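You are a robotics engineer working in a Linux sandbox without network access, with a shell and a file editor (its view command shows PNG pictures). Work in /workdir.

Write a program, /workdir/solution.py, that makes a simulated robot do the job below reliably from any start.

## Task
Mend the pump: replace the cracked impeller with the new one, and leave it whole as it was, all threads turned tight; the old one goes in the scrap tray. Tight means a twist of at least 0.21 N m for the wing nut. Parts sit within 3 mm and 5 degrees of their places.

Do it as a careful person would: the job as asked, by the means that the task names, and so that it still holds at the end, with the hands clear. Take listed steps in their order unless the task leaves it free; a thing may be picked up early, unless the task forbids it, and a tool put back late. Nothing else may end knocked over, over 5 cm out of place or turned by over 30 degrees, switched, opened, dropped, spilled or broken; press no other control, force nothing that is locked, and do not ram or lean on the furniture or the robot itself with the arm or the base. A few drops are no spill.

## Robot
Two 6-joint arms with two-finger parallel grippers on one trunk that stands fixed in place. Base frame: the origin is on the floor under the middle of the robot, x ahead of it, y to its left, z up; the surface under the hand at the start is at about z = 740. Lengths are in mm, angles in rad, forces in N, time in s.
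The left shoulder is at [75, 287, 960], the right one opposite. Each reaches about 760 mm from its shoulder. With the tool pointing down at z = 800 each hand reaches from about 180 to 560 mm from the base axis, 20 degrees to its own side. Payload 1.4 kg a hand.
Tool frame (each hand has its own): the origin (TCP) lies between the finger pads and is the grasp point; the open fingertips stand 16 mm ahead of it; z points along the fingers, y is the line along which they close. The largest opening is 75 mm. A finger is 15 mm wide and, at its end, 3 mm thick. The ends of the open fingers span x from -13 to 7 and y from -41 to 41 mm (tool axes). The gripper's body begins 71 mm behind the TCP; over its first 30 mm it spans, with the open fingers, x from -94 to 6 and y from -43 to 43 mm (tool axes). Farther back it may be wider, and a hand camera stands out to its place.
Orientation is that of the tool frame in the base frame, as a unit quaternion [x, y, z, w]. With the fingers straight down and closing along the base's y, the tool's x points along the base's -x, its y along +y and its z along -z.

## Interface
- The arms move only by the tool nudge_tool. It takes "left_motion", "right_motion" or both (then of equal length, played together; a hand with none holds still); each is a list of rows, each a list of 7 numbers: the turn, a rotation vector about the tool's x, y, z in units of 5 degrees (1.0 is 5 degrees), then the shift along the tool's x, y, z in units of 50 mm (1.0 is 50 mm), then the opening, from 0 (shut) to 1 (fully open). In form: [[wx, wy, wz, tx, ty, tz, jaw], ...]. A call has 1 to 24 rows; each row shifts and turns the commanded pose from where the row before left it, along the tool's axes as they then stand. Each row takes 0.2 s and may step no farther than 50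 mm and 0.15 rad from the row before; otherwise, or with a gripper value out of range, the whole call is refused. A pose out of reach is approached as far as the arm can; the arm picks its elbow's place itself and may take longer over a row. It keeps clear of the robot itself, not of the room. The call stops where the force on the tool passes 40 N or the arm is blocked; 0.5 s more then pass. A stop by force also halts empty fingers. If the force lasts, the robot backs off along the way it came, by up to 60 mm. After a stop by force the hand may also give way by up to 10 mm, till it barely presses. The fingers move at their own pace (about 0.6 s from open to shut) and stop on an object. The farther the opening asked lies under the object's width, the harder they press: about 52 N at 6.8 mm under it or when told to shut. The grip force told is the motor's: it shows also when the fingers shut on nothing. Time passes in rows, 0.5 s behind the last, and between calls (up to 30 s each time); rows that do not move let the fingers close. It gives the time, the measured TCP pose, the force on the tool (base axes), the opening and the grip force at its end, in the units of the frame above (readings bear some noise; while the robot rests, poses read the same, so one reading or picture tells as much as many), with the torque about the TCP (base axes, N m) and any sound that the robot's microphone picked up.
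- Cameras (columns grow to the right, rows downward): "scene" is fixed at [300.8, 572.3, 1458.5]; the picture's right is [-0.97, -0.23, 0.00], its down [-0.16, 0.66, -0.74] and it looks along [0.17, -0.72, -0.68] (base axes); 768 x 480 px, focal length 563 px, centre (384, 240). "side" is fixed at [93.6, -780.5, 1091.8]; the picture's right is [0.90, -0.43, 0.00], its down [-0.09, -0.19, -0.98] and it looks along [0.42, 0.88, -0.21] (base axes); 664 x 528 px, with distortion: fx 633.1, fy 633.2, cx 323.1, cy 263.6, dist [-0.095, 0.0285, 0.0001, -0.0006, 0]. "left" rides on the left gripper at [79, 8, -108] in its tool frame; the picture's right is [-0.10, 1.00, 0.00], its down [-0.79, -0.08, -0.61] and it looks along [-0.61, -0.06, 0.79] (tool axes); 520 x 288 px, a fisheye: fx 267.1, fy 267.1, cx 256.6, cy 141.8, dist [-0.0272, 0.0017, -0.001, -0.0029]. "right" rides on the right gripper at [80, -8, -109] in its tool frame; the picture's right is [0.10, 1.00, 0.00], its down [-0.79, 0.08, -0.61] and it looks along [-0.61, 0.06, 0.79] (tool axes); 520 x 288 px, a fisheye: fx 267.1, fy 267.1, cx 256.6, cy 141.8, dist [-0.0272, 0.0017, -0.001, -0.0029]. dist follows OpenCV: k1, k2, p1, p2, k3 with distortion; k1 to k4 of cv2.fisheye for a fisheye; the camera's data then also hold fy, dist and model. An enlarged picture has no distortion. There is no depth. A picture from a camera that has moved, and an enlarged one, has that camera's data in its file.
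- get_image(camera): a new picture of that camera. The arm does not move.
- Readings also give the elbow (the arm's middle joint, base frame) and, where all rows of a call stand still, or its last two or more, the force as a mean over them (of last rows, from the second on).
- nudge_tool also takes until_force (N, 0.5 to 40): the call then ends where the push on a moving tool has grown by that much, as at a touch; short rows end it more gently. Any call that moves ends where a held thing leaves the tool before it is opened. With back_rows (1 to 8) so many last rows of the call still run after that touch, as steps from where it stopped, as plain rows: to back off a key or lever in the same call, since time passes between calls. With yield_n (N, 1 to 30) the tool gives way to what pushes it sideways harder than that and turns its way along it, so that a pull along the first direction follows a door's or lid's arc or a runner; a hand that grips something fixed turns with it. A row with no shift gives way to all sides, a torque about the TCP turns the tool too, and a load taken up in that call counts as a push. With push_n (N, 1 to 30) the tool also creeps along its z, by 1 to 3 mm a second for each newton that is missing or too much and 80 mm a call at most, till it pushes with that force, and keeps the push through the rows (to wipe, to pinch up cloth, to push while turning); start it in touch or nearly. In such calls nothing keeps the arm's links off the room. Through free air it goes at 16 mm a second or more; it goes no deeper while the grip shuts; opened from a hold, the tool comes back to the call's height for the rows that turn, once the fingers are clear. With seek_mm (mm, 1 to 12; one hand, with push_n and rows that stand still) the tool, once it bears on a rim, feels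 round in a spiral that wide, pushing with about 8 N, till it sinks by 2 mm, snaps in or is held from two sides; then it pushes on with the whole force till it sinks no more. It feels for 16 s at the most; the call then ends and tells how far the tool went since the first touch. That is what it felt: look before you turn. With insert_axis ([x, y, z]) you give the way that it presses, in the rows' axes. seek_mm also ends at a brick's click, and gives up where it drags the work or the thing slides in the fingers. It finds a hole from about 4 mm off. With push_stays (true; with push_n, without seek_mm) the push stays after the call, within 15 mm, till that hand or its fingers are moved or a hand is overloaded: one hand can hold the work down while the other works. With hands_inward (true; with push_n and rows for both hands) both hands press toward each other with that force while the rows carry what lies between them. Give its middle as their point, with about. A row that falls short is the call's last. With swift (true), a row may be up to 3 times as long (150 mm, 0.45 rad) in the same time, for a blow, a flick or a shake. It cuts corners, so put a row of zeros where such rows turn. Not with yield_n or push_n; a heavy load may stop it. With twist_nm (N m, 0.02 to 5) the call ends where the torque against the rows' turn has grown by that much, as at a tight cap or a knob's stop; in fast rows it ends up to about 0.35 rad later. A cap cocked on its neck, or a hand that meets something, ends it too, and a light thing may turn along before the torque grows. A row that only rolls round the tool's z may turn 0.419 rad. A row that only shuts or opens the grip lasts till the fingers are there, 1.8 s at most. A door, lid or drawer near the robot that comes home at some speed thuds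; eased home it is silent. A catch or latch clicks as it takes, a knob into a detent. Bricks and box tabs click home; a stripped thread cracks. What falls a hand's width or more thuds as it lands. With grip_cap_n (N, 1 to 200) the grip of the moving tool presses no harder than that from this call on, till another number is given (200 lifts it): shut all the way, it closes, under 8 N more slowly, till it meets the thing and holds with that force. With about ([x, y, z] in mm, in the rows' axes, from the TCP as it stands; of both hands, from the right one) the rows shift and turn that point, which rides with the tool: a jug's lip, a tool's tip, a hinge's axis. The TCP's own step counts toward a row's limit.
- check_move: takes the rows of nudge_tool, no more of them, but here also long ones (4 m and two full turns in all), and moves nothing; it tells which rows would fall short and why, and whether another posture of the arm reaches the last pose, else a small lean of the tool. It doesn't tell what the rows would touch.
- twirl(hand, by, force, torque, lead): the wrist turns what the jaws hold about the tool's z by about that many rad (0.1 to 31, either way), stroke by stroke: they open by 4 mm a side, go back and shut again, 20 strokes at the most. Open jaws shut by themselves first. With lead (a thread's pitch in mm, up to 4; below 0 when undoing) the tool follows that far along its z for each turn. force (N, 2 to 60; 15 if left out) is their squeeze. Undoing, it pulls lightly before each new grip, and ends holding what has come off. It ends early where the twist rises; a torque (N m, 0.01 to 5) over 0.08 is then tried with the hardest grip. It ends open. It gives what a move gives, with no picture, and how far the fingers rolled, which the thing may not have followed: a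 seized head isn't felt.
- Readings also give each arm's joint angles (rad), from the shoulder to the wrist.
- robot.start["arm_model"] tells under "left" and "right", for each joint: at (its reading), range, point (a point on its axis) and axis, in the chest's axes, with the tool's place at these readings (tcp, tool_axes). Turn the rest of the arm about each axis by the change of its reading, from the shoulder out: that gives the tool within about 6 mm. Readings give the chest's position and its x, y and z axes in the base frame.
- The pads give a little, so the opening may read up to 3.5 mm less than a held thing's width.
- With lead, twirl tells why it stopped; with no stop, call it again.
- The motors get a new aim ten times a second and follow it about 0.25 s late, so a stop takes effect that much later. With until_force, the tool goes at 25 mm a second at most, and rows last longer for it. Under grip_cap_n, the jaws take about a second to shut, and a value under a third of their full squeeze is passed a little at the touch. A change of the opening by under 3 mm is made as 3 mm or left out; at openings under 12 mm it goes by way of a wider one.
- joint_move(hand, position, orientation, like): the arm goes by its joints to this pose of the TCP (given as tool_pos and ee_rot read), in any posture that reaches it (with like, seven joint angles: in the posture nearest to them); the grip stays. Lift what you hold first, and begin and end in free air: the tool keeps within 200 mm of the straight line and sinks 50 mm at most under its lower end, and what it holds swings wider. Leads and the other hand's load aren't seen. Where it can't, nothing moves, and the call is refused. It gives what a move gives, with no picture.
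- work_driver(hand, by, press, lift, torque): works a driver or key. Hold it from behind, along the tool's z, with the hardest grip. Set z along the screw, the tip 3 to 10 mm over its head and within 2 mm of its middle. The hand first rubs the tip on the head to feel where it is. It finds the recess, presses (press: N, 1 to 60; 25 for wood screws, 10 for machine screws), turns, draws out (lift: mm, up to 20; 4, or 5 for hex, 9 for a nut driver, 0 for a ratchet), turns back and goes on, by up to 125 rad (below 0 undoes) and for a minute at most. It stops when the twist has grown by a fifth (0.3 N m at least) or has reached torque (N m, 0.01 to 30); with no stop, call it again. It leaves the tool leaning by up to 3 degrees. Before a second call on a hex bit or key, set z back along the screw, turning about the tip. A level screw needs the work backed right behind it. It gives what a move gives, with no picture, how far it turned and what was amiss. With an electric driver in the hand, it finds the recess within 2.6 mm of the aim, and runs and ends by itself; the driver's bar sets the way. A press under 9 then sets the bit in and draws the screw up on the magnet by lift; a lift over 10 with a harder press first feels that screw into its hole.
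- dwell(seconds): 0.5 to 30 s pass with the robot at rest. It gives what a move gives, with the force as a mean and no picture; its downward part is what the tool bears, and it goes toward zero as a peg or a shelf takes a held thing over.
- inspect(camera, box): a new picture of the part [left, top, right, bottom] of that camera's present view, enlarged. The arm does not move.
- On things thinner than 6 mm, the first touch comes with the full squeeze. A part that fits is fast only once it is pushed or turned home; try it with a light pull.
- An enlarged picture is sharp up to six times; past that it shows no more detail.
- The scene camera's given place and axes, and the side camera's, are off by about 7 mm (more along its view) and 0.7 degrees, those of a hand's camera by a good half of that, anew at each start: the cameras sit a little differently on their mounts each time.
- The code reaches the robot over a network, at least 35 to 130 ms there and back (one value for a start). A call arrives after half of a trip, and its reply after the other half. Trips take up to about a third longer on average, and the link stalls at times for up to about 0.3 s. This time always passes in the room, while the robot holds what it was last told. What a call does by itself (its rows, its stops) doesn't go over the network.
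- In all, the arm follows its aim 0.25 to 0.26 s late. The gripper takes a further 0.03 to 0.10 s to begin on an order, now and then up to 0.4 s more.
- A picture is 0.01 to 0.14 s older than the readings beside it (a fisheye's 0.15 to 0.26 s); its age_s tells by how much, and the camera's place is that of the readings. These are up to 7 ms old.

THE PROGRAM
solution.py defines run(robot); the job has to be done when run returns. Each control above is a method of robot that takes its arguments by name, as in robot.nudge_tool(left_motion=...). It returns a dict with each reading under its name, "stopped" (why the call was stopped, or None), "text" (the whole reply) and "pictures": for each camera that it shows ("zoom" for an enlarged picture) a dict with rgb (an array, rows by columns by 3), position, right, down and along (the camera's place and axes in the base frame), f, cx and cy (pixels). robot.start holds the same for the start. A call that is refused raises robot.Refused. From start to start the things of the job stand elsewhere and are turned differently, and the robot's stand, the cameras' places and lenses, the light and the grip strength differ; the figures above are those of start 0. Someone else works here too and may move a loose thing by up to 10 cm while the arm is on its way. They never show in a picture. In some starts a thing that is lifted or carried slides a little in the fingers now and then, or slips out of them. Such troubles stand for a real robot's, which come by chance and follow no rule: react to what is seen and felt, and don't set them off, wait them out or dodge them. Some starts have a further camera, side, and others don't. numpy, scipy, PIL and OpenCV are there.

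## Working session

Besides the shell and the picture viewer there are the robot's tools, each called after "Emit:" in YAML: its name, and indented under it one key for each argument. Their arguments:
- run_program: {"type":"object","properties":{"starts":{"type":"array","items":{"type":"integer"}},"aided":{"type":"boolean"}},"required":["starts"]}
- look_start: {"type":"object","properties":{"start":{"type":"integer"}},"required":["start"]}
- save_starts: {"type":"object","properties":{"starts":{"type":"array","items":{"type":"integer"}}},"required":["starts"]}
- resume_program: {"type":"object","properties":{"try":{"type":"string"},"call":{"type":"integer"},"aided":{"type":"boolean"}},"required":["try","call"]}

Start 0 reads:
time: 0.0
left_tool_pos: [259.3, 92.5, 1013.5]
left_ee_rot: [0.002, 1.0, 0.0, 0.007]
left_contact_force: [0.1, 0.0, -0.3]
left_wrist_torque: [-0.02, 0.01, 0.0]
left_finger_gap: 74.9
left_grip_force: 0.1
left_joint angles: [0.712, 0.18, 0.0, 1.492, 1.457, 1.581, 0.709]
left_elbow: [111.1, 256.1, 1220.1]
right_tool_pos: [284.8, -173.9, 1013.1]
right_ee_rot: [0.0, 1.0, 0.007, 0.003]
right_contact_force: [-0.1, -0.6, -0.6]
right_wrist_torque: [0.01, 0.01, 0.01]
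right_finger_gap: 74.9
right_grip_force: 0.1
right_joint angles: [0.433, 0.091, 0.0, 1.597, 1.442, 1.56, 0.435]
right_elbow: [100.0, -281.0, 1223.0]
chest position: [-0.1, -0.0, 959.8]
chest axes: [[1.0, -0.0002, 0.0], [0.0002, 1.0, 0.0], [0.0, 0.0, 1.0]]
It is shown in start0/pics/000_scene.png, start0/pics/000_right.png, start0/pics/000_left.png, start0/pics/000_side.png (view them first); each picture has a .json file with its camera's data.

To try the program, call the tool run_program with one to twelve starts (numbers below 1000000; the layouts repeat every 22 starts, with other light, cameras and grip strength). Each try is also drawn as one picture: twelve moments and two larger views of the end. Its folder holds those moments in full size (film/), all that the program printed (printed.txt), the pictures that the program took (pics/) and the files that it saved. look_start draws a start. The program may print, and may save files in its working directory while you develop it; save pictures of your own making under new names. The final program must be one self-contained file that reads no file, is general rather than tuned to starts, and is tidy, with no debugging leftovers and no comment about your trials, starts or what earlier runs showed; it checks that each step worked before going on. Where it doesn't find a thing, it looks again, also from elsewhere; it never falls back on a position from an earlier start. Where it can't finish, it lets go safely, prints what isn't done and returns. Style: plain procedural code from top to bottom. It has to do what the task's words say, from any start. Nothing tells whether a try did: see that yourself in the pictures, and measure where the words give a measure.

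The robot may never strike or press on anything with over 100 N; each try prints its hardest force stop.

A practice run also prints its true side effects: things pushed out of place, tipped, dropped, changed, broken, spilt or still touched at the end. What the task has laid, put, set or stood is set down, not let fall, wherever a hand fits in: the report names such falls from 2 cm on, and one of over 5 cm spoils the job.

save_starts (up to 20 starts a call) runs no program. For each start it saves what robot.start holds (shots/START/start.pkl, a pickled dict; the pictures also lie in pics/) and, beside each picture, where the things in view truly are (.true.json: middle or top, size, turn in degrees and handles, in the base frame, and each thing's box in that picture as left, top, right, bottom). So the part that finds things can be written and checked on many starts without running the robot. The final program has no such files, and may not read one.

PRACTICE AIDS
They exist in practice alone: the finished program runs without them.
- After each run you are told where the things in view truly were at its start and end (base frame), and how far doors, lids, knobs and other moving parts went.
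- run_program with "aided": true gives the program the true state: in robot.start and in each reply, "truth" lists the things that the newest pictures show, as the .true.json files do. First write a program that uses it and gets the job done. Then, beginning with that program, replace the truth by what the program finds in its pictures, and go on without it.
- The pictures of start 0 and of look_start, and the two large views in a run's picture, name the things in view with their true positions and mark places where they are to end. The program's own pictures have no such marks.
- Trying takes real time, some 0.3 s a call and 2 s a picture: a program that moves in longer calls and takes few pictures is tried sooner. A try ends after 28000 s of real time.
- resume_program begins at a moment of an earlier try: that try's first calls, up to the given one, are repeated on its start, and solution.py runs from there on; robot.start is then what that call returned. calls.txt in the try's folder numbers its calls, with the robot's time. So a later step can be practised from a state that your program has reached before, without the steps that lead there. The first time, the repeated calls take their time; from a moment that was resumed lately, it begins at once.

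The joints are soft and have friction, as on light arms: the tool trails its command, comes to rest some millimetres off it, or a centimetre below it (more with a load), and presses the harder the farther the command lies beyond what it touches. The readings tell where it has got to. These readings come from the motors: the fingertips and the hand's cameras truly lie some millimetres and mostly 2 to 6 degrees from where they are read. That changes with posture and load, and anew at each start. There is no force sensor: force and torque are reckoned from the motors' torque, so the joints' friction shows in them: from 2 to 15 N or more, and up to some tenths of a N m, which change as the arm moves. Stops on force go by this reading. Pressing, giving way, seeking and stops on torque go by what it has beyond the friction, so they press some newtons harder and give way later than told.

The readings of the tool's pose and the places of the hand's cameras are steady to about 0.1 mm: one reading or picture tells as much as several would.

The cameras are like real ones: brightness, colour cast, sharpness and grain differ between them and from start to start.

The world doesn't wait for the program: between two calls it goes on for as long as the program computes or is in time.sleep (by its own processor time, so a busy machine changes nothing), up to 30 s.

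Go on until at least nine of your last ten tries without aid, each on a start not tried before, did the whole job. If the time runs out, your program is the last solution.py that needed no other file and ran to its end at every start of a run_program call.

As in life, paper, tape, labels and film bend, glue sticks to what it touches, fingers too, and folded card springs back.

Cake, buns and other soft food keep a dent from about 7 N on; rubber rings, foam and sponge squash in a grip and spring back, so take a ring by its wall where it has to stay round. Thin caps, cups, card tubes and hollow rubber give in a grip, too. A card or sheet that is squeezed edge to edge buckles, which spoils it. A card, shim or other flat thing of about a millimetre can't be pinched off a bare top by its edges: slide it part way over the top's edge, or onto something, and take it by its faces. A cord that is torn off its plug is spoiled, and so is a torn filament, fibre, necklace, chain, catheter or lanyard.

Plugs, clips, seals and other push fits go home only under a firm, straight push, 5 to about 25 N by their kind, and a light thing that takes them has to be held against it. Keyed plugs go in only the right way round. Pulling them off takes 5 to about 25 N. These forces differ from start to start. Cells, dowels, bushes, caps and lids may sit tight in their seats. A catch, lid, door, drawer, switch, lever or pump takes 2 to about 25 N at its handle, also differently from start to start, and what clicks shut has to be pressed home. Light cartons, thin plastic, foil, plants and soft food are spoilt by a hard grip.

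```bash
cd /workdir; ls -laR . | head -60; cat start0/pics/*.json | head -150; nproc; free -g; python3 -c "import cv2, scipy, numpy; print(cv2.__version__, scipy.__version__, numpy.__version__)"
```

```text
.:
total 16
drwxr-xr-x  4 agent agent 4096 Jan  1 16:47 .
drwxr-xr-x 22 root  root  4096 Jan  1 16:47 ..
drwxr-xr-x  2 agent agent 4096 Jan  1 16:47 pics
drwxr-xr-x  3 agent agent 4096 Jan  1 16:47 start0

./pics:
total 8
drwxr-xr-x 2 agent agent 4096 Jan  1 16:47 .
drwxr-xr-x 4 agent agent 4096 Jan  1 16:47 ..

./start0:
total 12
drwxr-xr-x 3 agent agent 4096 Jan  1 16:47 .
drwxr-xr-x 4 agent agent 4096 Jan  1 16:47 ..
drwxr-xr-x 2 agent agent 4096 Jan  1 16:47 pics

./start0/pics:
total 1576
drwxr-xr-x 2 agent agent   4096 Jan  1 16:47 .
drwxr-xr-x 3 agent agent   4096 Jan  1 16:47 ..
-rw-r--r-- 1 agent agent    270 Jan  1  1970 000_left.json
-rw-r--r-- 1 agent agent 255093 Jan  1  1970 000_left.png
-rw-r--r-- 1 agent agent    273 Jan  1  1970 000_right.json
-rw-r--r-- 1 agent agent 226211 Jan  1  1970 000_right.png
-rw-r--r-- 1 agent agent    195 Jan  1  1970 000_scene.json
-rw-r--r-- 1 agent agent 598634 Jan  1  1970 000_scene.png
-rw-r--r-- 1 agent agent    274 Jan  1  1970 000_side.json
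-rw-r--r-- 1 agent agent 498341 Jan  1  1970 000_side.png
{"position": [179.2, 101.0, 1119.8], "right": [0.1017, 0.9948, 0.001], "down": [0.7766, -0.08, 0.625], "along": [0.6218, -0.0628, -0.7806], "f": 267.1, "cx": 256.6, "cy": 141.8, "fy": 267.1, "dist": [-0.0272, 0.0017, -0.001, -0.0029], "model": "fisheye", "age_s": 0.233}{"position": [203.6, -183.1, 1121.7], "right": [-0.0962, 0.9953, 0.0114], "down": [0.7827, 0.0687, 0.6186], "along": [0.615, 0.0684, -0.7856], "f": 267.1, "cx": 256.6, "cy": 141.8, "fy": 267.1, "dist": [-0.0272, 0.0017, -0.001, -0.0029], "model": "fisheye", "age_s": 0.204}{"position": [300.8, 572.3, 1458.5], "right": [-0.9731, -0.2304, 0.0], "down": [-0.156, 0.6588, -0.7359], "along": [0.1696, -0.7161, -0.6771], "f": 563.0, "cx": 384.0, "cy": 240.0, "age_s": 0.09}{"position": [93.6, -780.5, 1091.8], "right": [0.9039, -0.4277, 0.0], "down": [-0.0904, -0.1911, -0.9774], "along": [0.4181, 0.8835, -0.2114], "f": 633.1, "cx": 323.1, "cy": 263.6, "fy": 633.2, "dist": [-0.095, 0.0285, 0.0001, -0.0006, 0], "model": "radial", "age_s": 0.102}2
               total        used        free      shared  buff/cache   available
Mem:               3           0           3           0           0           3
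Swap:              0           0           0
4.12.0 1.16.1 2.3.5
```

View /workdir/start0/pics/000_scene.png

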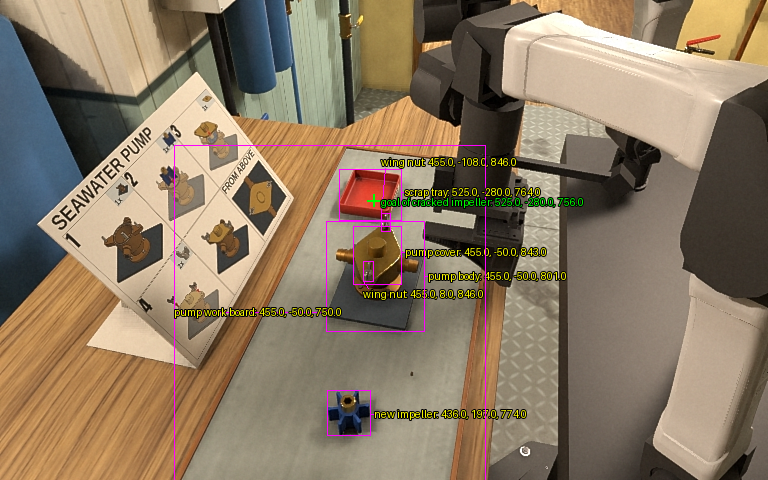

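View /workdir/start0/pics/000_right.png

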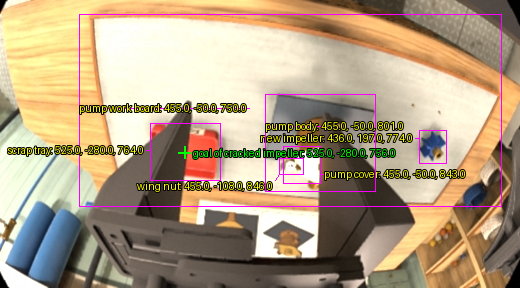

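View /workdir/start0/pics/000_left.png

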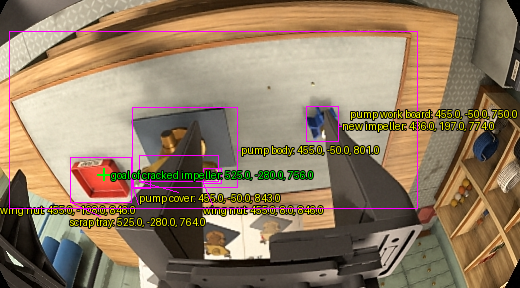

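View /workdir/start0/pics/000_side.png

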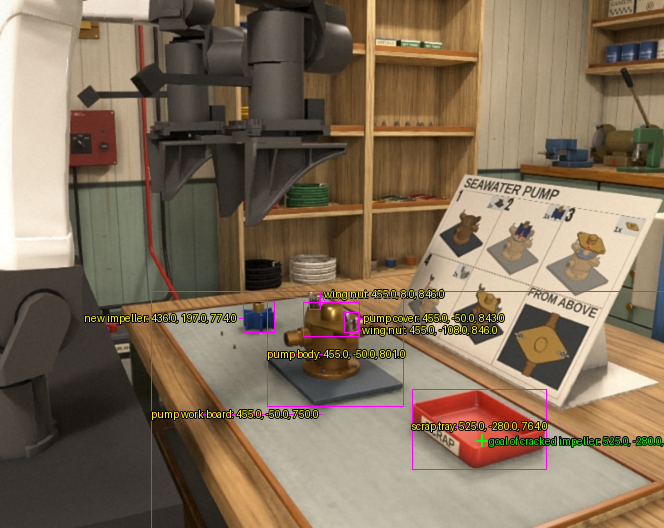

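Emit:
save_starts:
  starts: [0,1,2,3,4,5,6,7,8,9,10,11,12,13,14,15,16,17,18,19]

```text
shots/0: start.pkl, pics/000_scene.true.json, pics/000_right.true.json, pics/000_left.true.json, pics/000_side.true.json
shots/1: start.pkl, pics/000_scene.true.json, pics/000_right.true.json, pics/000_left.true.json, pics/000_side.true.json
shots/2: start.pkl, pics/000_scene.true.json, pics/000_right.true.json, pics/000_left.true.json, pics/000_side.true.json
shots/3: start.pkl, pics/000_scene.true.json, pics/000_right.true.json, pics/000_left.true.json, pics/000_side.true.json
shots/4: start.pkl, pics/000_scene.true.json, pics/000_right.true.json, pics/000_left.true.json, pics/000_side.true.json
shots/5: start.pkl, pics/000_scene.true.json, pics/000_right.true.json, pics/000_left.true.json, pics/000_side.true.json
shots/6: start.pkl, pics/000_scene.true.json, pics/000_right.true.json, pics/000_left.true.json, pics/000_side.true.json
shots/7: start.pkl, pics/000_scene.true.json, pics/000_right.true.json, pics/000_left.true.json, pics/000_side.true.json
shots/8: start.pkl, pics/000_scene.true.json, pics/000_right.true.json, pics/000_left.true.json, pics/000_side.true.json
shots/9: start.pkl, pics/000_scene.true.json, pics/000_right.true.json, pics/000_left.true.json, pics/000_side.true.json
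shots/10: start.pkl, pics/000_scene.true.json, pics/000_right.true.json, pics/000_left.true.json, pics/000_side.true.json
shots/11: start.pkl, pics/000_scene.true.json, pics/000_right.true.json, pics/000_left.true.json, pics/000_side.true.json
shots/12: start.pkl, pics/000_scene.true.json, pics/000_right.true.json, pics/000_left.true.json, pics/000_side.true.json
shots/13: start.pkl, pics/000_scene.true.json, pics/000_right.true.json, pics/000_left.true.json, pics/000_side.true.json
shots/14: start.pkl, pics/000_scene.true.json, pics/000_right.true.json, pics/000_left.true.json, pics/000_side.true.json
shots/15: start.pkl, pics/000_scene.true.json, pics/000_right.true.json, pics/000_left.true.json, pics/000_side.true.json
shots/16: start.pkl, pics/000_scene.true.json, pics/000_right.true.json, pics/000_left.true.json, pics/000_side.true.json
shots/17: start.pkl, pics/000_scene.true.json, pics/000_right.true.json, pics/000_left.true.json, pics/000_side.true.json
shots/18: start.pkl, pics/000_scene.true.json, pics/000_right.true.json, pics/000_left.true.json, pics/000_side.true.json
shots/19: start.pkl, pics/000_scene.true.json, pics/000_right.true.json, pics/000_left.true.json, pics/000_side.true.json
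```

Emit:
save_starts:
  starts: [20,21,22,23,24,25]

```text
shots/20: start.pkl, pics/000_scene.true.json, pics/000_right.true.json, pics/000_left.true.json, pics/000_side.true.json
shots/21: start.pkl, pics/000_scene.true.json, pics/000_right.true.json, pics/000_left.true.json, pics/000_side.true.json
shots/22: start.pkl, pics/000_scene.true.json, pics/000_right.true.json, pics/000_left.true.json, pics/000_side.true.json
shots/23: start.pkl, pics/000_scene.true.json, pics/000_right.true.json, pics/000_left.true.json, pics/000_side.true.json
shots/24: start.pkl, pics/000_scene.true.json, pics/000_right.true.json, pics/000_left.true.json, pics/000_side.true.json
shots/25: start.pkl, pics/000_scene.true.json, pics/000_right.true.json, pics/000_left.true.json, pics/000_side.true.json
```

```bash
cd /workdir; ls shots/0 shots/0/pics; cat shots/0/pics/000_scene.true.json; echo; python3 -c "
import pickle
d=pickle.load(open('shots/0/start.pkl','rb'))
for k,v in d.items():
    if k=='pictures':
        for c,p in v.items(): print(c,{a:(b if a!='rgb' else b.shape) for a,b in p.items()})
    else: print(k,':',v)
"
```

```text
shots/0:
pics
start.pkl

shots/0/pics:
000_left.json
000_left.png
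000_left.true.json
000_right.json
000_right.png
000_right.true.json
000_scene.json
000_scene.png
000_scene.true.json
000_side.json
000_side.png
000_side.true.json
{"time_s": 0.0, "things": [{"name": "new impeller", "centre": [436.0, 197.0, 774.0], "size": [57.0, 50.0, 44.0], "yaw": -101.0, "tilt": 0, "foot_top_z": [752.0, 796.0], "box": [327, 390, 370, 435]}, {"name": "pump cover", "centre": [455.0, -50.0, 843.0], "size": [136.0, 76.0, 23.0], "yaw": -90.0, "tilt": 0, "foot_top_z": [832.0, 855.0], "box": [353, 226, 401, 284]}, {"name": "wing nut", "centre": [455.0, 8.0, 846.0], "size": [32.0, 15.0, 21.0], "yaw": -90.0, "tilt": 0, "foot_top_z": [836.0, 857.0], "box": [363, 261, 373, 281]}, {"name": "wing nut", "centre": [455.0, -108.0, 846.0], "size": [32.0, 15.0, 21.0], "yaw": -90.0, "tilt": 0, "foot_top_z": [836.0, 857.0], "box": [381, 213, 390, 231]}, {"name": "scrap tray", "top": [525.0, -280.0, 756.0], "size": [112.0, 92.0], "yaw": -90.0}, {"name": "pump body", "centre": [455.0, -50.0, 801.0], "size": [170.0, 134.0, 98.0], "yaw": -90.0, "tilt": 0, "foot_top_z": [752.0, 850.0], "box": [326, 221, 424, 331]}, {"name": "pump work board", "centre": [455.0, -50.0, 750.0], "size": [800.0, 350.0, 20.0], "yaw": -90.0, "tilt": 0, "foot_top_z": [740.0, 760.0], "box": [174, 145, 485, 480]}, {"name": "scrap tray", "centre": [525.0, -280.0, 764.0], "size": [120.0, 100.0, 25.0], "yaw": -90.0, "tilt": 0, "foot_top_z": [752.0, 777.0], "box": [339, 169, 401, 220]}]}
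stopped : None
text : time: 0.0
left_tool_pos: [259.3, 92.5, 1013.5]
left_ee_rot: [0.002, 1.0, 0.0, 0.007]
left_contact_force: [0.1, 0.0, -0.3]
left_wrist_torque: [-0.02, 0.01, 0.0]
left_finger_gap: 74.9
left_grip_force: 0.1
left_joint angles: [0.712, 0.18, 0.0, 1.492, 1.457, 1.581, 0.709]
left_elbow: [111.1, 256.1, 1220.1]
right_tool_pos: [284.8, -173.9, 1013.1]
right_ee_rot: [0.0, 1.0, 0.007, 0.003]
right_contact_force: [-0.1, -0.6, -0.6]
right_wrist_torque: [0.01, 0.01, 0.01]
right_finger_gap: 74.9
right_grip_force: 0.1
right_joint angles: [0.433, 0.091, 0.0, 1.597, 1.442, 1.56, 0.435]
right_elbow: [100.0, -281.0, 1223.0]
chest position: [-0.1, -0.0, 959.8]
chest axes: [[1.0, -0.0002, 0.0], [0.0002, 1.0, 0.0], [0.0, 0.0, 1.0]]
time : 0.0
left_tool_pos : [259.3, 92.5, 1013.5]
left_ee_rot : [0.002, 1.0, 0.0, 0.007]
left_contact_force : [0.1, 0.0, -0.3]
left_wrist_torque : [-0.02, 0.01, 0.0]
left_finger_gap : 74.9
left_grip_force : 0.1
left_joint angles : [0.712, 0.18, 0.0, 1.492, 1.457, 1.581, 0.709]
left_elbow : [111.1, 256.1, 1220.1]
right_tool_pos : [284.8, -173.9, 1013.1]
right_ee_rot : [0.0, 1.0, 0.007, 0.003]
right_contact_force : [-0.1, -0.6, -0.6]
right_wrist_torque : [0.01, 0.01, 0.01]
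right_finger_gap : 74.9
right_grip_force : 0.1
right_joint angles : [0.433, 0.091, 0.0, 1.597, 1.442, 1.56, 0.435]
right_elbow : [100.0, -281.0, 1223.0]
chest position : [-0.1, -0.0, 959.8]
chest axes : [[1.0, -0.0002, 0.0], [0.0002, 1.0, 0.0], [0.0, 0.0, 1.0]]
scene {'position': array([ 300.8,  572.3, 1458.5]), 'right': array([-0.9731, -0.2304,  0.    ]), 'down': array([-0.156 ,  0.6588, -0.7359]), 'along': array([ 0.1696, -0.7161, -0.6771]), 'f': 563.0, 'cx': 384.0, 'cy': 240.0, 'age_s': 0.09, 'rgb': (480, 768, 3)}
right {'position': array([ 203.6, -183.1, 1121.7]), 'right': array([-0.0962,  0.9953,  0.0114]), 'down': array([0.7827, 0.0687, 0.6186]), 'along': array([ 0.615 ,  0.0684, -0.7856]), 'f': 267.1, 'cx': 256.6, 'cy': 141.8, 'fy': 267.1, 'dist': array([-0.0272,  0.0017, -0.001 , -0.0029]), 'model': 'fisheye', 'age_s': 0.204, 'rgb': (288, 520, 3)}
left {'position': array([ 179.2,  101. , 1119.8]), 'right': array([0.1017, 0.9948, 0.001 ]), 'down': array([ 0.7766, -0.08  ,  0.625 ]), 'along': array([ 0.6218, -0.0628, -0.7806]), 'f': 267.1, 'cx': 256.6, 'cy': 141.8, 'fy': 267.1, 'dist': array([-0.0272,  0.0017, -0.001 , -0.0029]), 'model': 'fisheye', 'age_s': 0.233, 'rgb': (288, 520, 3)}
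side {'position': array([  93.6, -780.5, 1091.8]), 'right': array([ 0.9039, -0.4277,  0.    ]), 'down': array([-0.0904, -0.1911, -0.9774]), 'along': array([ 0.4181,  0.8835, -0.2114]), 'f': 633.1, 'cx': 323.1, 'cy': 263.6, 'fy': 633.2, 'dist': array([-0.095 ,  0.0285,  0.0001, -0.0006,  0.    ]), 'model': 'radial', 'age_s': 0.102, 'rgb': (528, 664, 3)}
arm_model : {'left': {'at': [0.71157, 0.18047, 0.00017, 1.49313, 1.45735, 1.58074, 0.70843], 'range': [[-2.58309, 3.01942], [-1.53589, 2.05949], [0.0, 0.0], [0.03491, 3.05433], [-1.53589, 1.53589], [0.03491, 3.10669], [-2.05949, 2.05949]], 'point': [[60.0, 300.0, -40.9], [75.1, 286.9, 0.0], [75.1, 286.9, 0.0], [111.0, 256.0, 259.7], [300.2, 92.8, 294.3], [330.8, 66.5, 220.7], [301.4, 92.3, 185.0]], 'axis': [[0.0, 0.0, -1.0], [0.653, 0.7573, 0.0], [0.0, 0.0, 0.0], [0.653, 0.7573, 0.0], [0.653, 0.7573, 0.0], [0.7573, -0.653, 0.0107], [-0.0146, -0.0005, 0.9999]], 'slides': [False, False, False, False, False, False, False], 'tcp': [259.3, 92.5, 53.4], 'tool_axes': [[-0.9999, 0.0031, -0.0146], [0.003, 1.0, 0.0006], [0.0146, 0.0005, -0.9999]]}, 'right': {'at': [0.43371, 0.09146, 0.0, 1.59733, 1.44234, 1.56085, 0.43371], 'range': [[-2.58309, 3.01942], [-1.53589, 2.05949], [0.0, 0.0], [0.03491, 3.05433], [-1.53589, 1.53589], [0.03491, 3.10669], [-2.05949, 2.05949]], 'point': [[60.0, -300.0, -40.9], [78.1, -291.6, 0.0], [78.1, -291.6, 0.0], [100.0, -281.5, 262.9], [327.2, -176.3, 293.7], [363.7, -159.4, 220.1], [328.1, -175.5, 184.4]], 'axis': [[0.0, 0.0, 1.0], [-0.4202, 0.9074, 0.0], [0.0, 0.0, 0.0], [-0.4202, 0.9074, 0.0], [-0.4202, 0.9074, 0.0], [-0.9074, -0.4202, -0.0105], [0.0054, 0.0134, -0.9999]], 'slides': [False, False, False, False, False, False, False], 'tcp': [284.8, -173.7, 53.1], 'tool_axes': [[-1.0, 0.0001, -0.0054],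 [0.0, 0.9999, 0.0134], [0.0054, 0.0134, -0.9999]]}}
```

```bash
cd /workdir; python3 -c "
import pickle,json,glob
for s in range(26):
    d=pickle.load(open(f'shots/{s}/start.pkl','rb'))
    T={}
    for f in glob.glob(f'shots/{s}/pics/*.true.json'):
        j=json.load(open(f))
        L=j if isinstance(j,list) else j.get('things',j)
        for t in L:
            key=t['name']+str(t.get('middle',t.get('top')))
            T[key]=t
    print('---',s,list(d['pictures']),d['pictures']['scene']['position'],d['pictures']['scene']['f'],d['left_tool_pos'],d['right_tool_pos'],d['chest position'])
    for k,t in sorted(T.items()):
        print('   ',{a:b for a,b in t.items() if a!='box'})
" | cut -c1-260 | head -150
```

```text
--- 0 ['scene', 'right', 'left', 'side'] [ 300.8  572.3 1458.5] 563.0 [259.3, 92.5, 1013.5] [284.8, -173.9, 1013.1] [-0.1, -0.0, 959.8]
    {'name': 'new impeller', 'centre': [436.0, 197.0, 774.0], 'size': [57.0, 50.0, 44.0], 'yaw': -101.0, 'tilt': 0, 'foot_top_z': [752.0, 796.0]}
    {'name': 'pump body', 'centre': [455.0, -50.0, 801.0], 'size': [170.0, 134.0, 98.0], 'yaw': -90.0, 'tilt': 0, 'foot_top_z': [752.0, 850.0]}
    {'name': 'pump cover', 'centre': [455.0, -50.0, 843.0], 'size': [136.0, 76.0, 23.0], 'yaw': -90.0, 'tilt': 0, 'foot_top_z': [832.0, 855.0]}
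    {'name': 'pump work board', 'centre': [455.0, -50.0, 750.0], 'size': [800.0, 350.0, 20.0], 'yaw': -90.0, 'tilt': 0, 'foot_top_z': [740.0, 760.0]}
    {'name': 'scrap tray', 'centre': [525.0, -280.0, 764.0], 'size': [120.0, 100.0, 25.0], 'yaw': -90.0, 'tilt': 0, 'foot_top_z': [752.0, 777.0]}
    {'name': 'scrap tray', 'top': [525.0, -280.0, 756.0], 'size': [112.0, 92.0], 'yaw': -90.0}
    {'name': 'wing nut', 'centre': [455.0, -108.0, 846.0], 'size': [32.0, 15.0, 21.0], 'yaw': -90.0, 'tilt': 0, 'foot_top_z': [836.0, 857.0]}
--- 1 ['scene', 'right', 'left', 'side'] [ 296.1  596.6 1481.9] 659.4 [305.4, 130.5, 1014.1] [255.1, -96.7, 1014.0] [0.0, -0.0, 960.1]
    {'name': 'new impeller', 'centre': [388.0, 210.0, 774.0], 'size': [57.0, 50.0, 44.0], 'yaw': -165.0, 'tilt': 0, 'foot_top_z': [752.0, 796.0]}
    {'name': 'pump body', 'centre': [405.0, 50.0, 801.0], 'size': [170.0, 134.0, 98.0], 'yaw': -90.0, 'tilt': 0, 'foot_top_z': [752.0, 850.0]}
    {'name': 'pump cover', 'centre': [405.0, 50.0, 843.0], 'size': [136.0, 76.0, 23.0], 'yaw': -90.0, 'tilt': 0, 'foot_top_z': [832.0, 855.0]}
    {'name': 'pump work board', 'centre': [405.0, 50.0, 750.0], 'size': [800.0, 350.0, 20.0], 'yaw': -90.0, 'tilt': 0, 'foot_top_z': [740.0, 760.0]}
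    {'name': 'scrap tray', 'centre': [475.0, -180.0, 764.0], 'size': [120.0, 100.0, 25.0], 'yaw': -90.0, 'tilt': 0, 'foot_top_z': [752.0, 777.0]}
    {'name': 'scrap tray', 'top': [475.0, -180.0, 756.0], 'size': [112.0, 92.0], 'yaw': -90.0}
    {'name': 'wing nut', 'centre': [405.0, -8.0, 846.0], 'size': [32.0, 15.0, 21.0], 'yaw': -90.0, 'tilt': 0, 'foot_top_z': [836.0, 857.0]}
--- 2 ['scene', 'right', 'left', 'side'] [ 540.9  415.6 1553.8] 583.3 [267.0, 67.8, 1013.4] [310.4, -243.3, 1012.9] [-0.0, -0.1, 959.9]
    {'name': 'new impeller', 'centre': [462.0, 127.0, 774.0], 'size': [57.0, 50.0, 44.0], 'yaw': -135.0, 'tilt': 0, 'foot_top_z': [752.0, 796.0]}
    {'name': 'pump body', 'centre': [455.0, -100.0, 801.0], 'size': [170.0, 134.0, 98.0], 'yaw': -90.0, 'tilt': 0, 'foot_top_z': [752.0, 850.0]}
    {'name': 'pump cover', 'centre': [455.0, -100.0, 843.0], 'size': [136.0, 76.0, 23.0], 'yaw': -90.0, 'tilt': 0, 'foot_top_z': [832.0, 855.0]}
    {'name': 'pump work board', 'centre': [455.0, -100.0, 750.0], 'size': [800.0, 350.0, 20.0], 'yaw': -90.0, 'tilt': 0, 'foot_top_z': [740.0, 760.0]}
    {'name': 'scrap tray', 'centre': [525.0, -330.0, 764.0], 'size': [120.0, 100.0, 25.0], 'yaw': -90.0, 'tilt': 0, 'foot_top_z': [752.0, 777.0]}
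    {'name': 'scrap tray', 'top': [525.0, -330.0, 756.0], 'size': [112.0, 92.0], 'yaw': -90.0}
    {'name': 'wing nut', 'centre': [455.0, -158.0, 846.0], 'size': [32.0, 15.0, 21.0], 'yaw': -90.0, 'tilt': 0, 'foot_top_z': [836.0, 857.0]}
--- 3 ['scene', 'right', 'left', 'side'] [1299.7  -48.  1619.1] 659.4 [270.8, 53.4, 1013.6] [294.7, -261.5, 1012.9] [0.0, 0.1, 960.0]
    {'name': 'new impeller', 'centre': [359.0, 81.0, 774.0], 'size': [57.0, 50.0, 44.0], 'yaw': 114.0, 'tilt': 0, 'foot_top_z': [752.0, 796.0]}
    {'name': 'pump body', 'centre': [405.0, -100.0, 801.0], 'size': [170.0, 134.0, 98.0], 'yaw': -90.0, 'tilt': 0, 'foot_top_z': [752.0, 850.0]}
    {'name': 'pump cover', 'centre': [405.0, -100.0, 843.0], 'size': [136.0, 76.0, 23.0], 'yaw': -90.0, 'tilt': 0, 'foot_top_z': [832.0, 855.0]}
    {'name': 'pump leaflet', 'centre': [692.0, -191.0, 873.0], 'size': [420.0, 193.0, 265.0], 'yaw': -87.0, 'tilt': 0, 'foot_top_z': [740.0, 1005.0]}
    {'name': 'pump work board', 'centre': [405.0, -100.0, 750.0], 'size': [800.0, 350.0, 20.0], 'yaw': -90.0, 'tilt': 0, 'foot_top_z': [740.0, 760.0]}
    {'name': 'scrap tray', 'centre': [475.0, -330.0, 764.0], 'size': [120.0, 100.0, 25.0], 'yaw': -90.0, 'tilt': 0, 'foot_top_z': [752.0, 777.0]}
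    {'name': 'scrap tray', 'top': [475.0, -330.0, 756.0], 'size': [112.0, 92.0], 'yaw': -90.0}
    {'name': 'wing nut', 'centre': [405.0, -158.0, 846.0], 'size': [32.0, 15.0, 21.0], 'yaw': -90.0, 'tilt': 0, 'foot_top_z': [836.0, 857.0]}
--- 4 ['scene', 'right', 'left', 'side'] [ 975.1 -140.3 1567.7] 587.7 [307.7, 297.0, 1012.5] [330.5, -255.1, 1012.9] [-0.1, 0.1, 959.8]
    {'name': 'new impeller', 'centre': [376.0, 54.0, 774.0], 'size': [57.0, 50.0, 44.0], 'yaw': 112.0, 'tilt': 0, 'foot_top_z': [752.0, 796.0]}
    {'name': 'pump body', 'centre': [405.0, -100.0, 801.0], 'size': [170.0, 134.0, 98.0], 'yaw': -90.0, 'tilt': 0, 'foot_top_z': [752.0, 850.0]}
    {'name': 'pump cover', 'centre': [405.0, -100.0, 843.0], 'size': [136.0, 76.0, 23.0], 'yaw': -90.0, 'tilt': 0, 'foot_top_z': [832.0, 855.0]}
    {'name': 'pump leaflet', 'centre': [712.0, -153.0, 873.0], 'size': [420.0, 193.0, 265.0], 'yaw': -84.0, 'tilt': 0, 'foot_top_z': [740.0, 1005.0]}
    {'name': 'pump work board', 'centre': [405.0, -100.0, 750.0], 'size': [800.0, 350.0, 20.0], 'yaw': -90.0, 'tilt': 0, 'foot_top_z': [740.0, 760.0]}
    {'name': 'scrap tray', 'centre': [475.0, -330.0, 764.0], 'size': [120.0, 100.0, 25.0], 'yaw': -90.0, 'tilt': 0, 'foot_top_z': [752.0, 777.0]}
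    {'name': 'scrap tray', 'top': [475.0, -330.0, 756.0], 'size': [112.0, 92.0], 'yaw': -90.0}
    {'name': 'wing nut', 'centre': [405.0, -158.0, 846.0], 'size': [32.0, 15.0, 21.0], 'yaw': -90.0, 'tilt': 0, 'foot_top_z': [836.0, 857.0]}
--- 5 ['scene', 'right', 'left', 'side'] [ 217.9 -757.  1350.7] 659.4 [256.3, 99.6, 1012.6] [284.7, -173.0, 1012.7] [-0.1, -0.0, 960.0]
    {'name': 'new impeller', 'centre': [385.0, 151.0, 774.0], 'size': [57.0, 50.0, 44.0], 'yaw': 132.0, 'tilt': 0, 'foot_top_z': [752.0, 796.0]}
    {'name': 'pump body', 'centre': [405.0, -50.0, 801.0], 'size': [170.0, 134.0, 98.0], 'yaw': -90.0, 'tilt': 0, 'foot_top_z': [752.0, 850.0]}
    {'name': 'pump cover', 'centre': [405.0, -50.0, 843.0], 'size': [136.0, 76.0, 23.0], 'yaw': -90.0, 'tilt': 0, 'foot_top_z': [832.0, 855.0]}
    {'name': 'pump work board', 'centre': [405.0, -50.0, 750.0], 'size': [800.0, 350.0, 20.0], 'yaw': -90.0, 'tilt': 0, 'foot_top_z': [740.0, 760.0]}
    {'name': 'scrap tray', 'centre': [475.0, -280.0, 764.0], 'size': [120.0, 100.0, 25.0], 'yaw': -90.0, 'tilt': 0, 'foot_top_z': [752.0, 777.0]}
    {'name': 'scrap tray', 'top': [475.0, -280.0, 756.0], 'size': [112.0, 92.0], 'yaw': -90.0}
    {'name': 'wing nut', 'centre': [405.0, -108.0, 846.0], 'size': [32.0, 15.0, 21.0], 'yaw': -90.0, 'tilt': 0, 'foot_top_z': [836.0, 857.0]}
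--- 6 ['scene', 'right', 'left', 'side'] [1214.8  116.5 1874.9] 659.4 [282.4, 431.9, 1010.5] [290.8, -165.8, 1012.8] [-0.0, -0.2, 959.9]
    {'name': 'new impeller', 'centre': [416.0, 107.0, 774.0], 'size': [57.0, 50.0, 44.0], 'yaw': 175.0, 'tilt': 0, 'foot_top_z': [752.0, 796.0]}
    {'name': 'pump body', 'centre': [405.0, -50.0, 801.0], 'size': [170.0, 134.0, 98.0], 'yaw': -90.0, 'tilt': 0, 'foot_top_z': [752.0, 850.0]}
    {'name': 'pump cover', 'centre': [405.0, -50.0, 843.0], 'size': [136.0, 76.0, 23.0], 'yaw': -90.0, 'tilt': 0, 'foot_top_z': [832.0, 855.0]}
    {'name': 'pump leaflet', 'centre': [691.0, -99.0, 873.0], 'size': [420.0, 193.0, 265.0], 'yaw': -87.0, 'tilt': 0, 'foot_top_z': [740.0, 1005.0]}
    {'name': 'pump work board', 'centre': [405.0, -50.0, 750.0], 'size': [800.0, 350.0, 20.0], 'yaw': -90.0, 'tilt': 0, 'foot_top_z': [740.0, 760.0]}
    {'name': 'scrap tray', 'centre': [475.0, -280.0, 764.0], 'size': [120.0, 100.0, 25.0], 'yaw': -90.0, 'tilt': 0, 'foot_top_z': [752.0, 777.0]}
    {'name': 'scrap tray', 'top': [475.0, -280.0, 756.0], 'size': [112.0, 92.0], 'yaw': -90.0}
    {'name': 'wing nut', 'centre': [405.0, -108.0, 846.0], 'size': [32.0, 15.0, 21.0], 'yaw': -90.0, 'tilt': 0, 'foot_top_z': [836.0, 857.0]}
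--- 7 ['scene', 'right', 'left', 'side'] [1301.3  207.2 1795.1] 659.4 [276.2, 438.6, 1010.6] [287.9, -166.1, 1012.3] [0.1, 0.0, 960.0]
    {'name': 'new impeller', 'centre': [447.0, 199.0, 774.0], 'size': [57.0, 50.0, 44.0], 'yaw': -63.0, 'tilt': 0, 'foot_top_z': [752.0, 796.0]}
    {'name': 'pump body', 'centre': [405.0, -50.0, 801.0], 'size': [170.0, 134.0, 98.0], 'yaw': -90.0, 'tilt': 0, 'foot_top_z': [752.0, 850.0]}
    {'name': 'pump cover', 'centre': [405.0, -50.0, 843.0], 'size': [136.0, 76.0, 23.0], 'yaw': -90.0, 'tilt': 0, 'foot_top_z': [832.0, 855.0]}
    {'name': 'pump work board', 'centre': [405.0, -50.0, 750.0], 'size': [800.0, 350.0, 20.0], 'yaw': -90.0, 'tilt': 0, 'foot_top_z': [740.0, 760.0]}
    {'name': 'scrap tray', 'centre': [475.0, -280.0, 764.0], 'size': [120.0, 100.0, 25.0], 'yaw': -90.0, 'tilt': 0, 'foot_top_z': [752.0, 777.0]}
    {'name': 'scrap tray', 'top': [475.0, -280.0, 756.0], 'size': [112.0, 92.0], 'yaw': -90.0}
    {'name': 'wing nut', 'centre': [405.0, -108.0, 846.0], 'size': [32.0, 15.0, 21.0], 'yaw': -90.0, 'tilt': 0, 'foot_top_z': [836.0, 857.0]}
--- 8 ['scene', 'right', 'left', 'side'] [ 965.2  204.4 1453.3] 535.2 [285.6, 170.4, 1013.0] [257.0, -90.7, 1013.7] [0.1, -0.0, 960.0]
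    {'name': 'new impeller', 'centre': [361.0, 237.0, 774.0], 'size': [57.0, 50.0, 44.0], 'yaw': -141.0, 'tilt': 0, 'foot_top_z': [752.0, 796.0]}
    {'name': 'pump body', 'centre': [405.0, 50.0, 801.0], 'size': [170.0, 134.0, 98.0], 'yaw': -90.0, 'tilt': 0, 'foot_top_z': [752.0, 850.0]}
    {'name': 'pump cover', 'centre': [405.0, 50.0, 843.0], 'size': [136.0, 76.0, 23.0], 'yaw': -90.0, 'tilt': 0, 'foot_top_z': [832.0, 855.0]}
    {'name': 'pump work board', 'centre': [405.0, 50.0, 750.0], 'size': [800.0, 350.0, 20.0], 'yaw': -90.0, 'tilt': 0, 'foot_top_z': [740.0, 760.0]}
    {'name': 'scrap tray', 'centre': [475.0, -180.0, 764.0], 'size': [120.0, 100.0, 25.0], 'yaw': -90.0, 'tilt': 0, 'foot_top_z': [752.0, 777.0]}
    {'name': 'scrap tray', 'top': [475.0, -180.0, 756.0], 'size': [112.0, 92.0], 'yaw': -90.0}
    {'name': 'wing nut', 'centre': [405.0, -8.0, 846.0], 'size': [32.0, 15.0, 21.0], 'yaw': -90.0, 'tilt': 0, 'foot_top_z': [836.0, 857.0]}
--- 9 ['scene', 'right', 'left', 'side'] [ 131.5 -520.4 1508.8] 659.4 [254.7, 104.9, 1013.2] [253.8, -101.6, 1013.5] [-0.1, -0.1, 960.1]
    {'name': 'new impeller', 'centre': [482.0, 141.0, 774.0], 'size': [57.0, 50.0, 44.0], 'yaw': -107.0, 'tilt': 0, 'foot_top_z': [752.0, 796.0]}
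    {'name': 'pump body', 'centre': [455.0, 0.0, 801.0], 'size': [170.0, 134.0, 98.0], 'yaw': -90.0, 'tilt': 0, 'foot_top_z': [752.0, 850.0]}
    {'name': 'pump cover', 'centre': [455.0, 0.0, 843.0], 'size': [136.0, 76.0, 23.0], 'yaw': -90.0, 'tilt': 0, 'foot_top_z': [832.0, 855.0]}
    {'name': 'pump work board', 'centre': [455.0, 0.0, 750.0], 'size': [800.0, 350.0, 20.0], 'yaw': -90.0, 'tilt': 0, 'foot_top_z': [740.0, 760.0]}
    {'name': 'scrap tray', 'centre': [525.0, -230.0, 764.0], 'size': [120.0, 100.0, 25.0], 'yaw': -90.0, 'tilt': 0, 'foot_top_z': [752.0, 777.0]}
    {'name': 'scrap tray', 'top': [525.0, -230.0, 756.0], 'size': [112.0, 92.0], 'yaw': -90.0}
    {'name': 'wing nut', 'centre': [455.0, -58.0, 846.0], 'size': [32.0, 15.0, 21.0], 'yaw': -90.0, 'tilt': 0, 'foot_top_z': [836.0, 857.0]}
--- 10 ['scene', 'right', 'left', 'side'] [ 806.5   49.5 1588.2] 531.7 [271.2, 49.4, 1013.7] [278.5, -185.0, 1013.1] [0.0, 0.0, 960.1]
    {'name': 'new impeller', 'centre': [376.0, 70.0, 774.0], 'size': [57.0, 50.0, 44.0], 'yaw': 35.0, 'tilt': 0, 'foot_top_z': [752.0, 796.0]}
    {'name': 'pump body', 'centre': [405.0, -100.0, 801.0], 'size': [170.0, 134.0, 98.0], 'yaw': -90.0, 'tilt': 0, 'foot_top_z': [752.0, 850.0]}
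    {'name': 'pump cover', 'centre': [405.0, -100.0, 843.0], 'size': [136.0, 76.0, 23.0], 'yaw': -90.0, 'tilt': 0, 'foot_top_z': [832.0, 855.0]}
    {'name': 'pump work board', 'centre': [405.0, -100.0, 750.0], 'size': [800.0, 350.0, 20.0], 'yaw': -90.0, 'tilt': 0, 'foot_top_z': [740.0, 760.0]}
    {'name': 'scrap tray', 'centre': [475.0, -330.0, 764.0], 'size': [120.0, 100.0, 25.0], 'yaw': -90.0, 'tilt': 0, 'foot_top_z': [752.0, 777.0]}
    {'name': 'scrap tray', 'top': [475.0, -330.0, 756.0], 'size': [112.0, 92.0], 'yaw': -90.0}
    {'name': 'wing nut', 'centre': [405.0, -158.0, 846.0], 'size': [32.0, 15.0, 21.0], 'yaw': -90.0, 'tilt': 0, 'foot_top_z': [836.0, 857.0]}
--- 11 ['scene', 'right', 'left', 'side'] [ 409.9  660.4 1383.2] 616.0 [297.4, 152.2, 1013.4] [290.0, -164.6, 1013.6] [-0.1, 0.0, 959.9]
    {'name': 'new impeller', 'centre': [398.0, 177.0, 774.0], 'size': [57.0, 50.0, 44.0], 'yaw': -143.0, 'tilt': 0, 'foot_top_z': [752.0, 796.0]}
    {'name': 'pump body', 'centre': [455.0, 0.0, 801.0], 'size': [170.0, 134.0, 98.0], 'yaw': -90.0, 'tilt': 0, 'foot_top_z': [752.0, 850.0]}
    {'name': 'pump cover', 'centre': [455.0, 0.0, 843.0], 'size': [136.0, 76.0, 23.0], 'yaw': -90.0, 'tilt': 0, 'foot_top_z': [832.0, 855.0]}
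    {'name': 'pump work board', 'centre': [455.0, 0.0, 750.0], 'size': [800.0, 350.0, 20.0], 'yaw': -90.0, 'tilt': 0, 'foot_top_z': [740.0, 760.0]}
    {'name': 'scrap tray', 'centre': [525.0, -230.0, 764.0], 'size': [120.0, 100.0, 25.0], 'yaw': -90.0, 'tilt': 0, 'foot_top_z': [752.0, 777.0]}
    {'name': 'scrap tray', 'top': [525.0, -230.0, 756.0], 'size': [112.0, 92.0], 'yaw': -90.0}
    {'name': 'wing nut', 'centre': [455.0, -58.0, 846.0], 'size': [32.0, 15.0, 21.0], 'yaw': -90.0, 'tilt': 0, 'foot_top_z': [836.0, 857.0]}
--- 12 ['scene', 'right', 'left', 'side'] [ 195.8  585.3 1387.1] 572.2 [258.2, 85.9, 1014.0] [280.3, -181.3, 1013.1] [-0.0, 0.1, 959.9]
    {'name': 'new impeller', 'centre': [436.0, 183.0, 774.0], 'size': [57.0, 50.0, 44.0], 'yaw': -125.0, 'tilt': 0, 'foot_top_z': [752.0, 796.0]}
    {'name': 'pump body', 'centre': [455.0, -50.0, 801.0], 'size': [170.0, 134.0, 98.0], 'yaw': -90.0, 'tilt': 0, 'foot_top_z': [752.0, 850.0]}
    {'name': 'pump cover', 'centre': [455.0, -50.0, 843.0], 'size': [136.0, 76.0, 23.0], 'yaw': -90.0, 'tilt': 0, 'foot_top_z': [832.0, 855.0]}
    {'name': 'pump work board', 'centre': [455.0, -50.0, 750.0], 'size': [800.0, 350.0, 20.0], 'yaw': -90.0, 'tilt': 0, 'foot_top_z': [740.0, 760.0]}
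    {'name': 'scrap tray', 'centre': [525.0, -280.0, 764.0], 'size': [120.0, 100.0, 25.0], 'yaw': -90.0, 'tilt': 0, 'foot_top_z': [752.0, 777.0]}
    {'name': 'scrap tray', 'top': [525.0, -280.0, 756.0], 'size': [112.0, 92.0], 'yaw': -90.0}
    {'name': 'wing nut', 'centre': [455.0, -108.0, 846.0], 'size': [32.0, 15.0, 21.0], 'yaw': -90.0, 'tilt': 0, 'foot_top_z': [836.0, 857.0]}
--- 13 ['scene', 'right', 'left', 'side'] [ 948.2  222.  1457.4] 507.9 [301.6, 149.5, 1013.4] [263.3, -72.8, 1014.0] [-0.1, -0.2, 960.0]
    {'name': 'new impeller', 'centre': [381.0, 194.0, 774.0], 'size': [57.0, 50.0, 44.0], 'yaw': 148.0, 'tilt': 0, 'foot_top_z': [752.0, 796.0]}
    {'name': 'pump body', 'centre': [405.0, 50.0, 801.0], 'size': [170.0, 134.0, 98.0], 'yaw': -90.0, 'tilt': 0, 'foot_top_z': [752.0, 850.0]}
    {'name': 'pump cover', 'centre': [405.0, 50.0, 843.0], 'size': [136.0, 76.0, 23.0], 'yaw': -90.0, 'tilt': 0, 'foot_top_z': [832.0, 855.0]}
    {'name': 'pump work board', 'centre': [405.0, 50.0, 750.0], 'size': [800.0, 350.0, 20.0], 'yaw': -90.0, 'tilt': 0, 'foot_top_z': [740.0, 760.0]}
    {'name': 'scrap tray', 'centre': [475.0, -180.0, 764.0], 'size': [120.0, 100.0, 25.0], 'yaw': -90.0, 'tilt': 0, 'foot_top_z': [752.0, 777.0]}
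    {'name': 'scrap tray', 'top': [475.0, -180.0, 756.0], 'size': [112.0, 92.0], 'yaw': -90.0}
    {'name': 'wing nut', 'centre': [405.0, -8.0, 846.0], 'size': [32.0, 15.0, 21.0], 'yaw': -90.0, 'tilt': 0, 'foot_top_z': [836.0, 857.0]}
--- 14 ['scene', 'right', 'left', 'side'] [ 393.2 -597.6 1415.5] 623.4 [322.4, 234.0, 1013.1] [261.4, -86.1, 1013.1] [0.1, -0.0, 960.1]
    {'name': 'new impeller', 'centre': [491.0, 291.0, 774.0], 'size': [57.0, 50.0, 44.0], 'yaw': -116.0, 'tilt': 0, 'foot_top_z': [752.0, 796.0]}
    {'name': 'pump body', 'centre': [505.0, 100.0, 801.0], 'size': [170.0, 134.0, 98.0], 'yaw': -90.0, 'tilt': 0, 'foot_top_z': [752.0, 850.0]}
    {'name': 'pump cover', 'centre': [505.0, 100.0, 843.0], 'size': [136.0, 76.0, 23.0], 'yaw': -90.0, 'tilt': 0, 'foot_top_z': [832.0, 855.0]}
    {'name': 'pump work board', 'centre': [505.0, 100.0, 750.0], 'size': [800.0, 350.0, 20.0], 'yaw': -90.0, 'tilt': 0, 'foot_top_z': [740.0, 760.0]}
    {'name': 'scrap tray', 'centre': [575.0, -130.0, 764.0], 'size': [120.0, 100.0, 25.0], 'yaw': -90.0, 'tilt': 0, 'foot_top_z': [752.0, 777.0]}
    {'name': 'scrap tray', 'top': [575.0, -130.0, 756.0], 'size': [112.0, 92.0], 'yaw': -90.0}
    {'name': 'wing nut', 'centre': [505.0, 42.0, 846.0], 'size': [32.0, 15.0, 21.0], 'yaw': -90.0, 'tilt': 0, 'foot_top_z': [836.0, 857.0]}
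--- 15 ['scene', 'right', 'left', 'side'] [ 970.6   45.5 1621.5] 565.3 [306.0, 297.5, 1012.5] [300.4, -255.9, 1013.1] [-0.0, 0.2, 960.0]
    {'name': 'new impeller', 'centre': [419.0, 34.0, 774.0], 'size': [57.0, 50.0, 44.0], 'yaw': 81.0, 'tilt': 0, 'foot_top_z': [752.0, 796.0]}
    {'name': 'pump body', 'centre': [455.0, -100.0, 801.0], 'size': [170.0, 134.0, 98.0], 'yaw': -90.0, 'tilt': 0, 'foot_top_z': [752.0, 850.0]}
    {'name': 'pump cover', 'centre': [455.0, -100.0, 843.0], 'size': [136.0, 76.0, 23.0], 'yaw': -90.0, 'tilt': 0, 'foot_top_z': [832.0, 855.0]}
    {'name': 'pump work board', 'centre': [455.0, -100.0, 750.0], 'size': [800.0, 350.0, 20.0], 'yaw': -90.0, 'tilt': 0, 'foot_top_z': [740.0, 760.0]}
    {'name': 'scrap tray', 'centre': [525.0, -330.0, 764.0], 'size': [120.0, 100.0, 25.0], 'yaw': -90.0, 'tilt': 0, 'foot_top_z': [752.0, 777.0]}
    {'name': 'scrap tray', 'top': [525.0, -330.0, 756.0], 'size': [112.0, 92.0], 'yaw': -90.0}
    {'name': 'wing nut', 'centre': [455.0, -158.0, 846.0], 'size': [32.0, 15.0, 21.0], 'yaw': -90.0, 'tilt': 0, 'foot_top_z': [836.0, 857.0]}
--- 16 ['scene', 'right', 'left', 'side'] [  95.1  507.4 1673.2] 492.8 [280.1, 434.1, 1010.8] [279.0, -180.9, 1012.9] [0.1, 0.1, 960.1]
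    {'name': 'new impeller', 'centre': [407.0, 134.0, 774.0], 'size': [57.0, 50.0, 44.0], 'yaw': 178.0, 'tilt': 0, 'foot_top_z': [752.0, 796.0]}
    {'name': 'pump body', 'centre': [405.0, -50.0, 801.0], 'size': [170.0, 134.0, 98.0], 'yaw': -90.0, 'tilt': 0, 'foot_top_z': [752.0, 850.0]}
    {'name': 'pump cover', 'centre': [405.0, -50.0, 843.0], 'size': [136.0, 76.0, 23.0], 'yaw': -90.0, 'tilt': 0, 'foot_top_z': [832.0, 855.0]}
    {'name': 'pump work board', 'centre': [405.0, -50.0, 750.0], 'size': [800.0, 350.0, 20.0], 'yaw': -90.0, 'tilt': 0, 'foot_top_z': [740.0, 760.0]}
    {'name': 'scrap tray', 'centre': [475.0, -280.0, 764.0], 'size': [120.0, 100.0, 25.0], 'yaw': -90.0, 'tilt': 0, 'foot_top_z': [752.0, 777.0]}
    {'name': 'scrap tray', 'top': [475.0, -280.0, 756.0], 'size': [112.0, 92.0], 'yaw': -90.0}
    {'name': 'wing nut', 'centre': [405.0, -108.0, 846.0], 'size': [32.0, 15.0, 21.0], 'yaw': -90.0, 'tilt': 0, 'foot_top_z': [836.0, 857.0]}
--- 17 ['scene', 'right', 'left', 'side'] [ 277.7  668.7 1413.4] 576.9 [291.1, 162.0, 1013.8] [296.7, -151.5, 1013.6] [0.0, 0.0, 960.0]
    {'name': 'new impeller', 'centre': [432.0, 250.0, 774.0], 'size': [57.0, 50.0, 44.0], 'yaw': 43.0, 'tilt': 0, 'foot_top_z': [752.0, 796.0]}
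    {'name': 'pump body', 'centre': [455.0, 0.0, 801.0], 'size': [170.0, 134.0, 98.0], 'yaw': -90.0, 'tilt': 0, 'foot_top_z': [752.0, 850.0]}
    {'name': 'pump cover', 'centre': [455.0, 0.0, 843.0], 'size': [136.0, 76.0, 23.0], 'yaw': -90.0, 'tilt': 0, 'foot_top_z': [832.0, 855.0]}
    {'name': 'pump work board', 'centre': [455.0, 0.0, 750.0], 'size': [800.0, 350.0, 20.0], 'yaw': -90.0, 'tilt': 0, 'foot_top_z': [740.0, 760.0]}
    {'name': 'scrap tray', 'centre': [525.0, -230.0, 764.0], 'size': [120.0, 100.0, 25.0], 'yaw': -90.0, 'tilt': 0, 'foot_top_z': [752.0, 777.0]}
    {'name': 'scrap tray', 'top': [525.0, -230.0, 756.0], 'size': [112.0, 92.0], 'yaw': -90.0}
    {'name': 'wing nut', 'centre': [455.0, -58.0, 846.0], 'size': [32.0, 15.0, 21.0], 'yaw': -90.0, 'tilt': 0, 'foot_top_z': [836.0, 857.0]}
--- 18 ['scene', 'right', 'left', 'side'] [ 941.6 -115.9 1617.6] 504.9 [308.1, 137.6, 1013.1] [302.5, -139.5, 1013.8] [-0.3, -0.0, 960.1]
    {'name': 'new impeller', 'centre': [511.0, 269.0, 774.0], 'size': [57.0, 50.0, 44.0], 'yaw': 45.0, 'tilt': 0, 'foot_top_z': [752.0, 796.0]}
    {'name': 'pump body', 'centre': [455.0, 0.0, 801.0], 'size': [170.0, 134.0, 98.0], 'yaw': -90.0, 'tilt': 0, 'foot_top_z': [752.0, 850.0]}
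```

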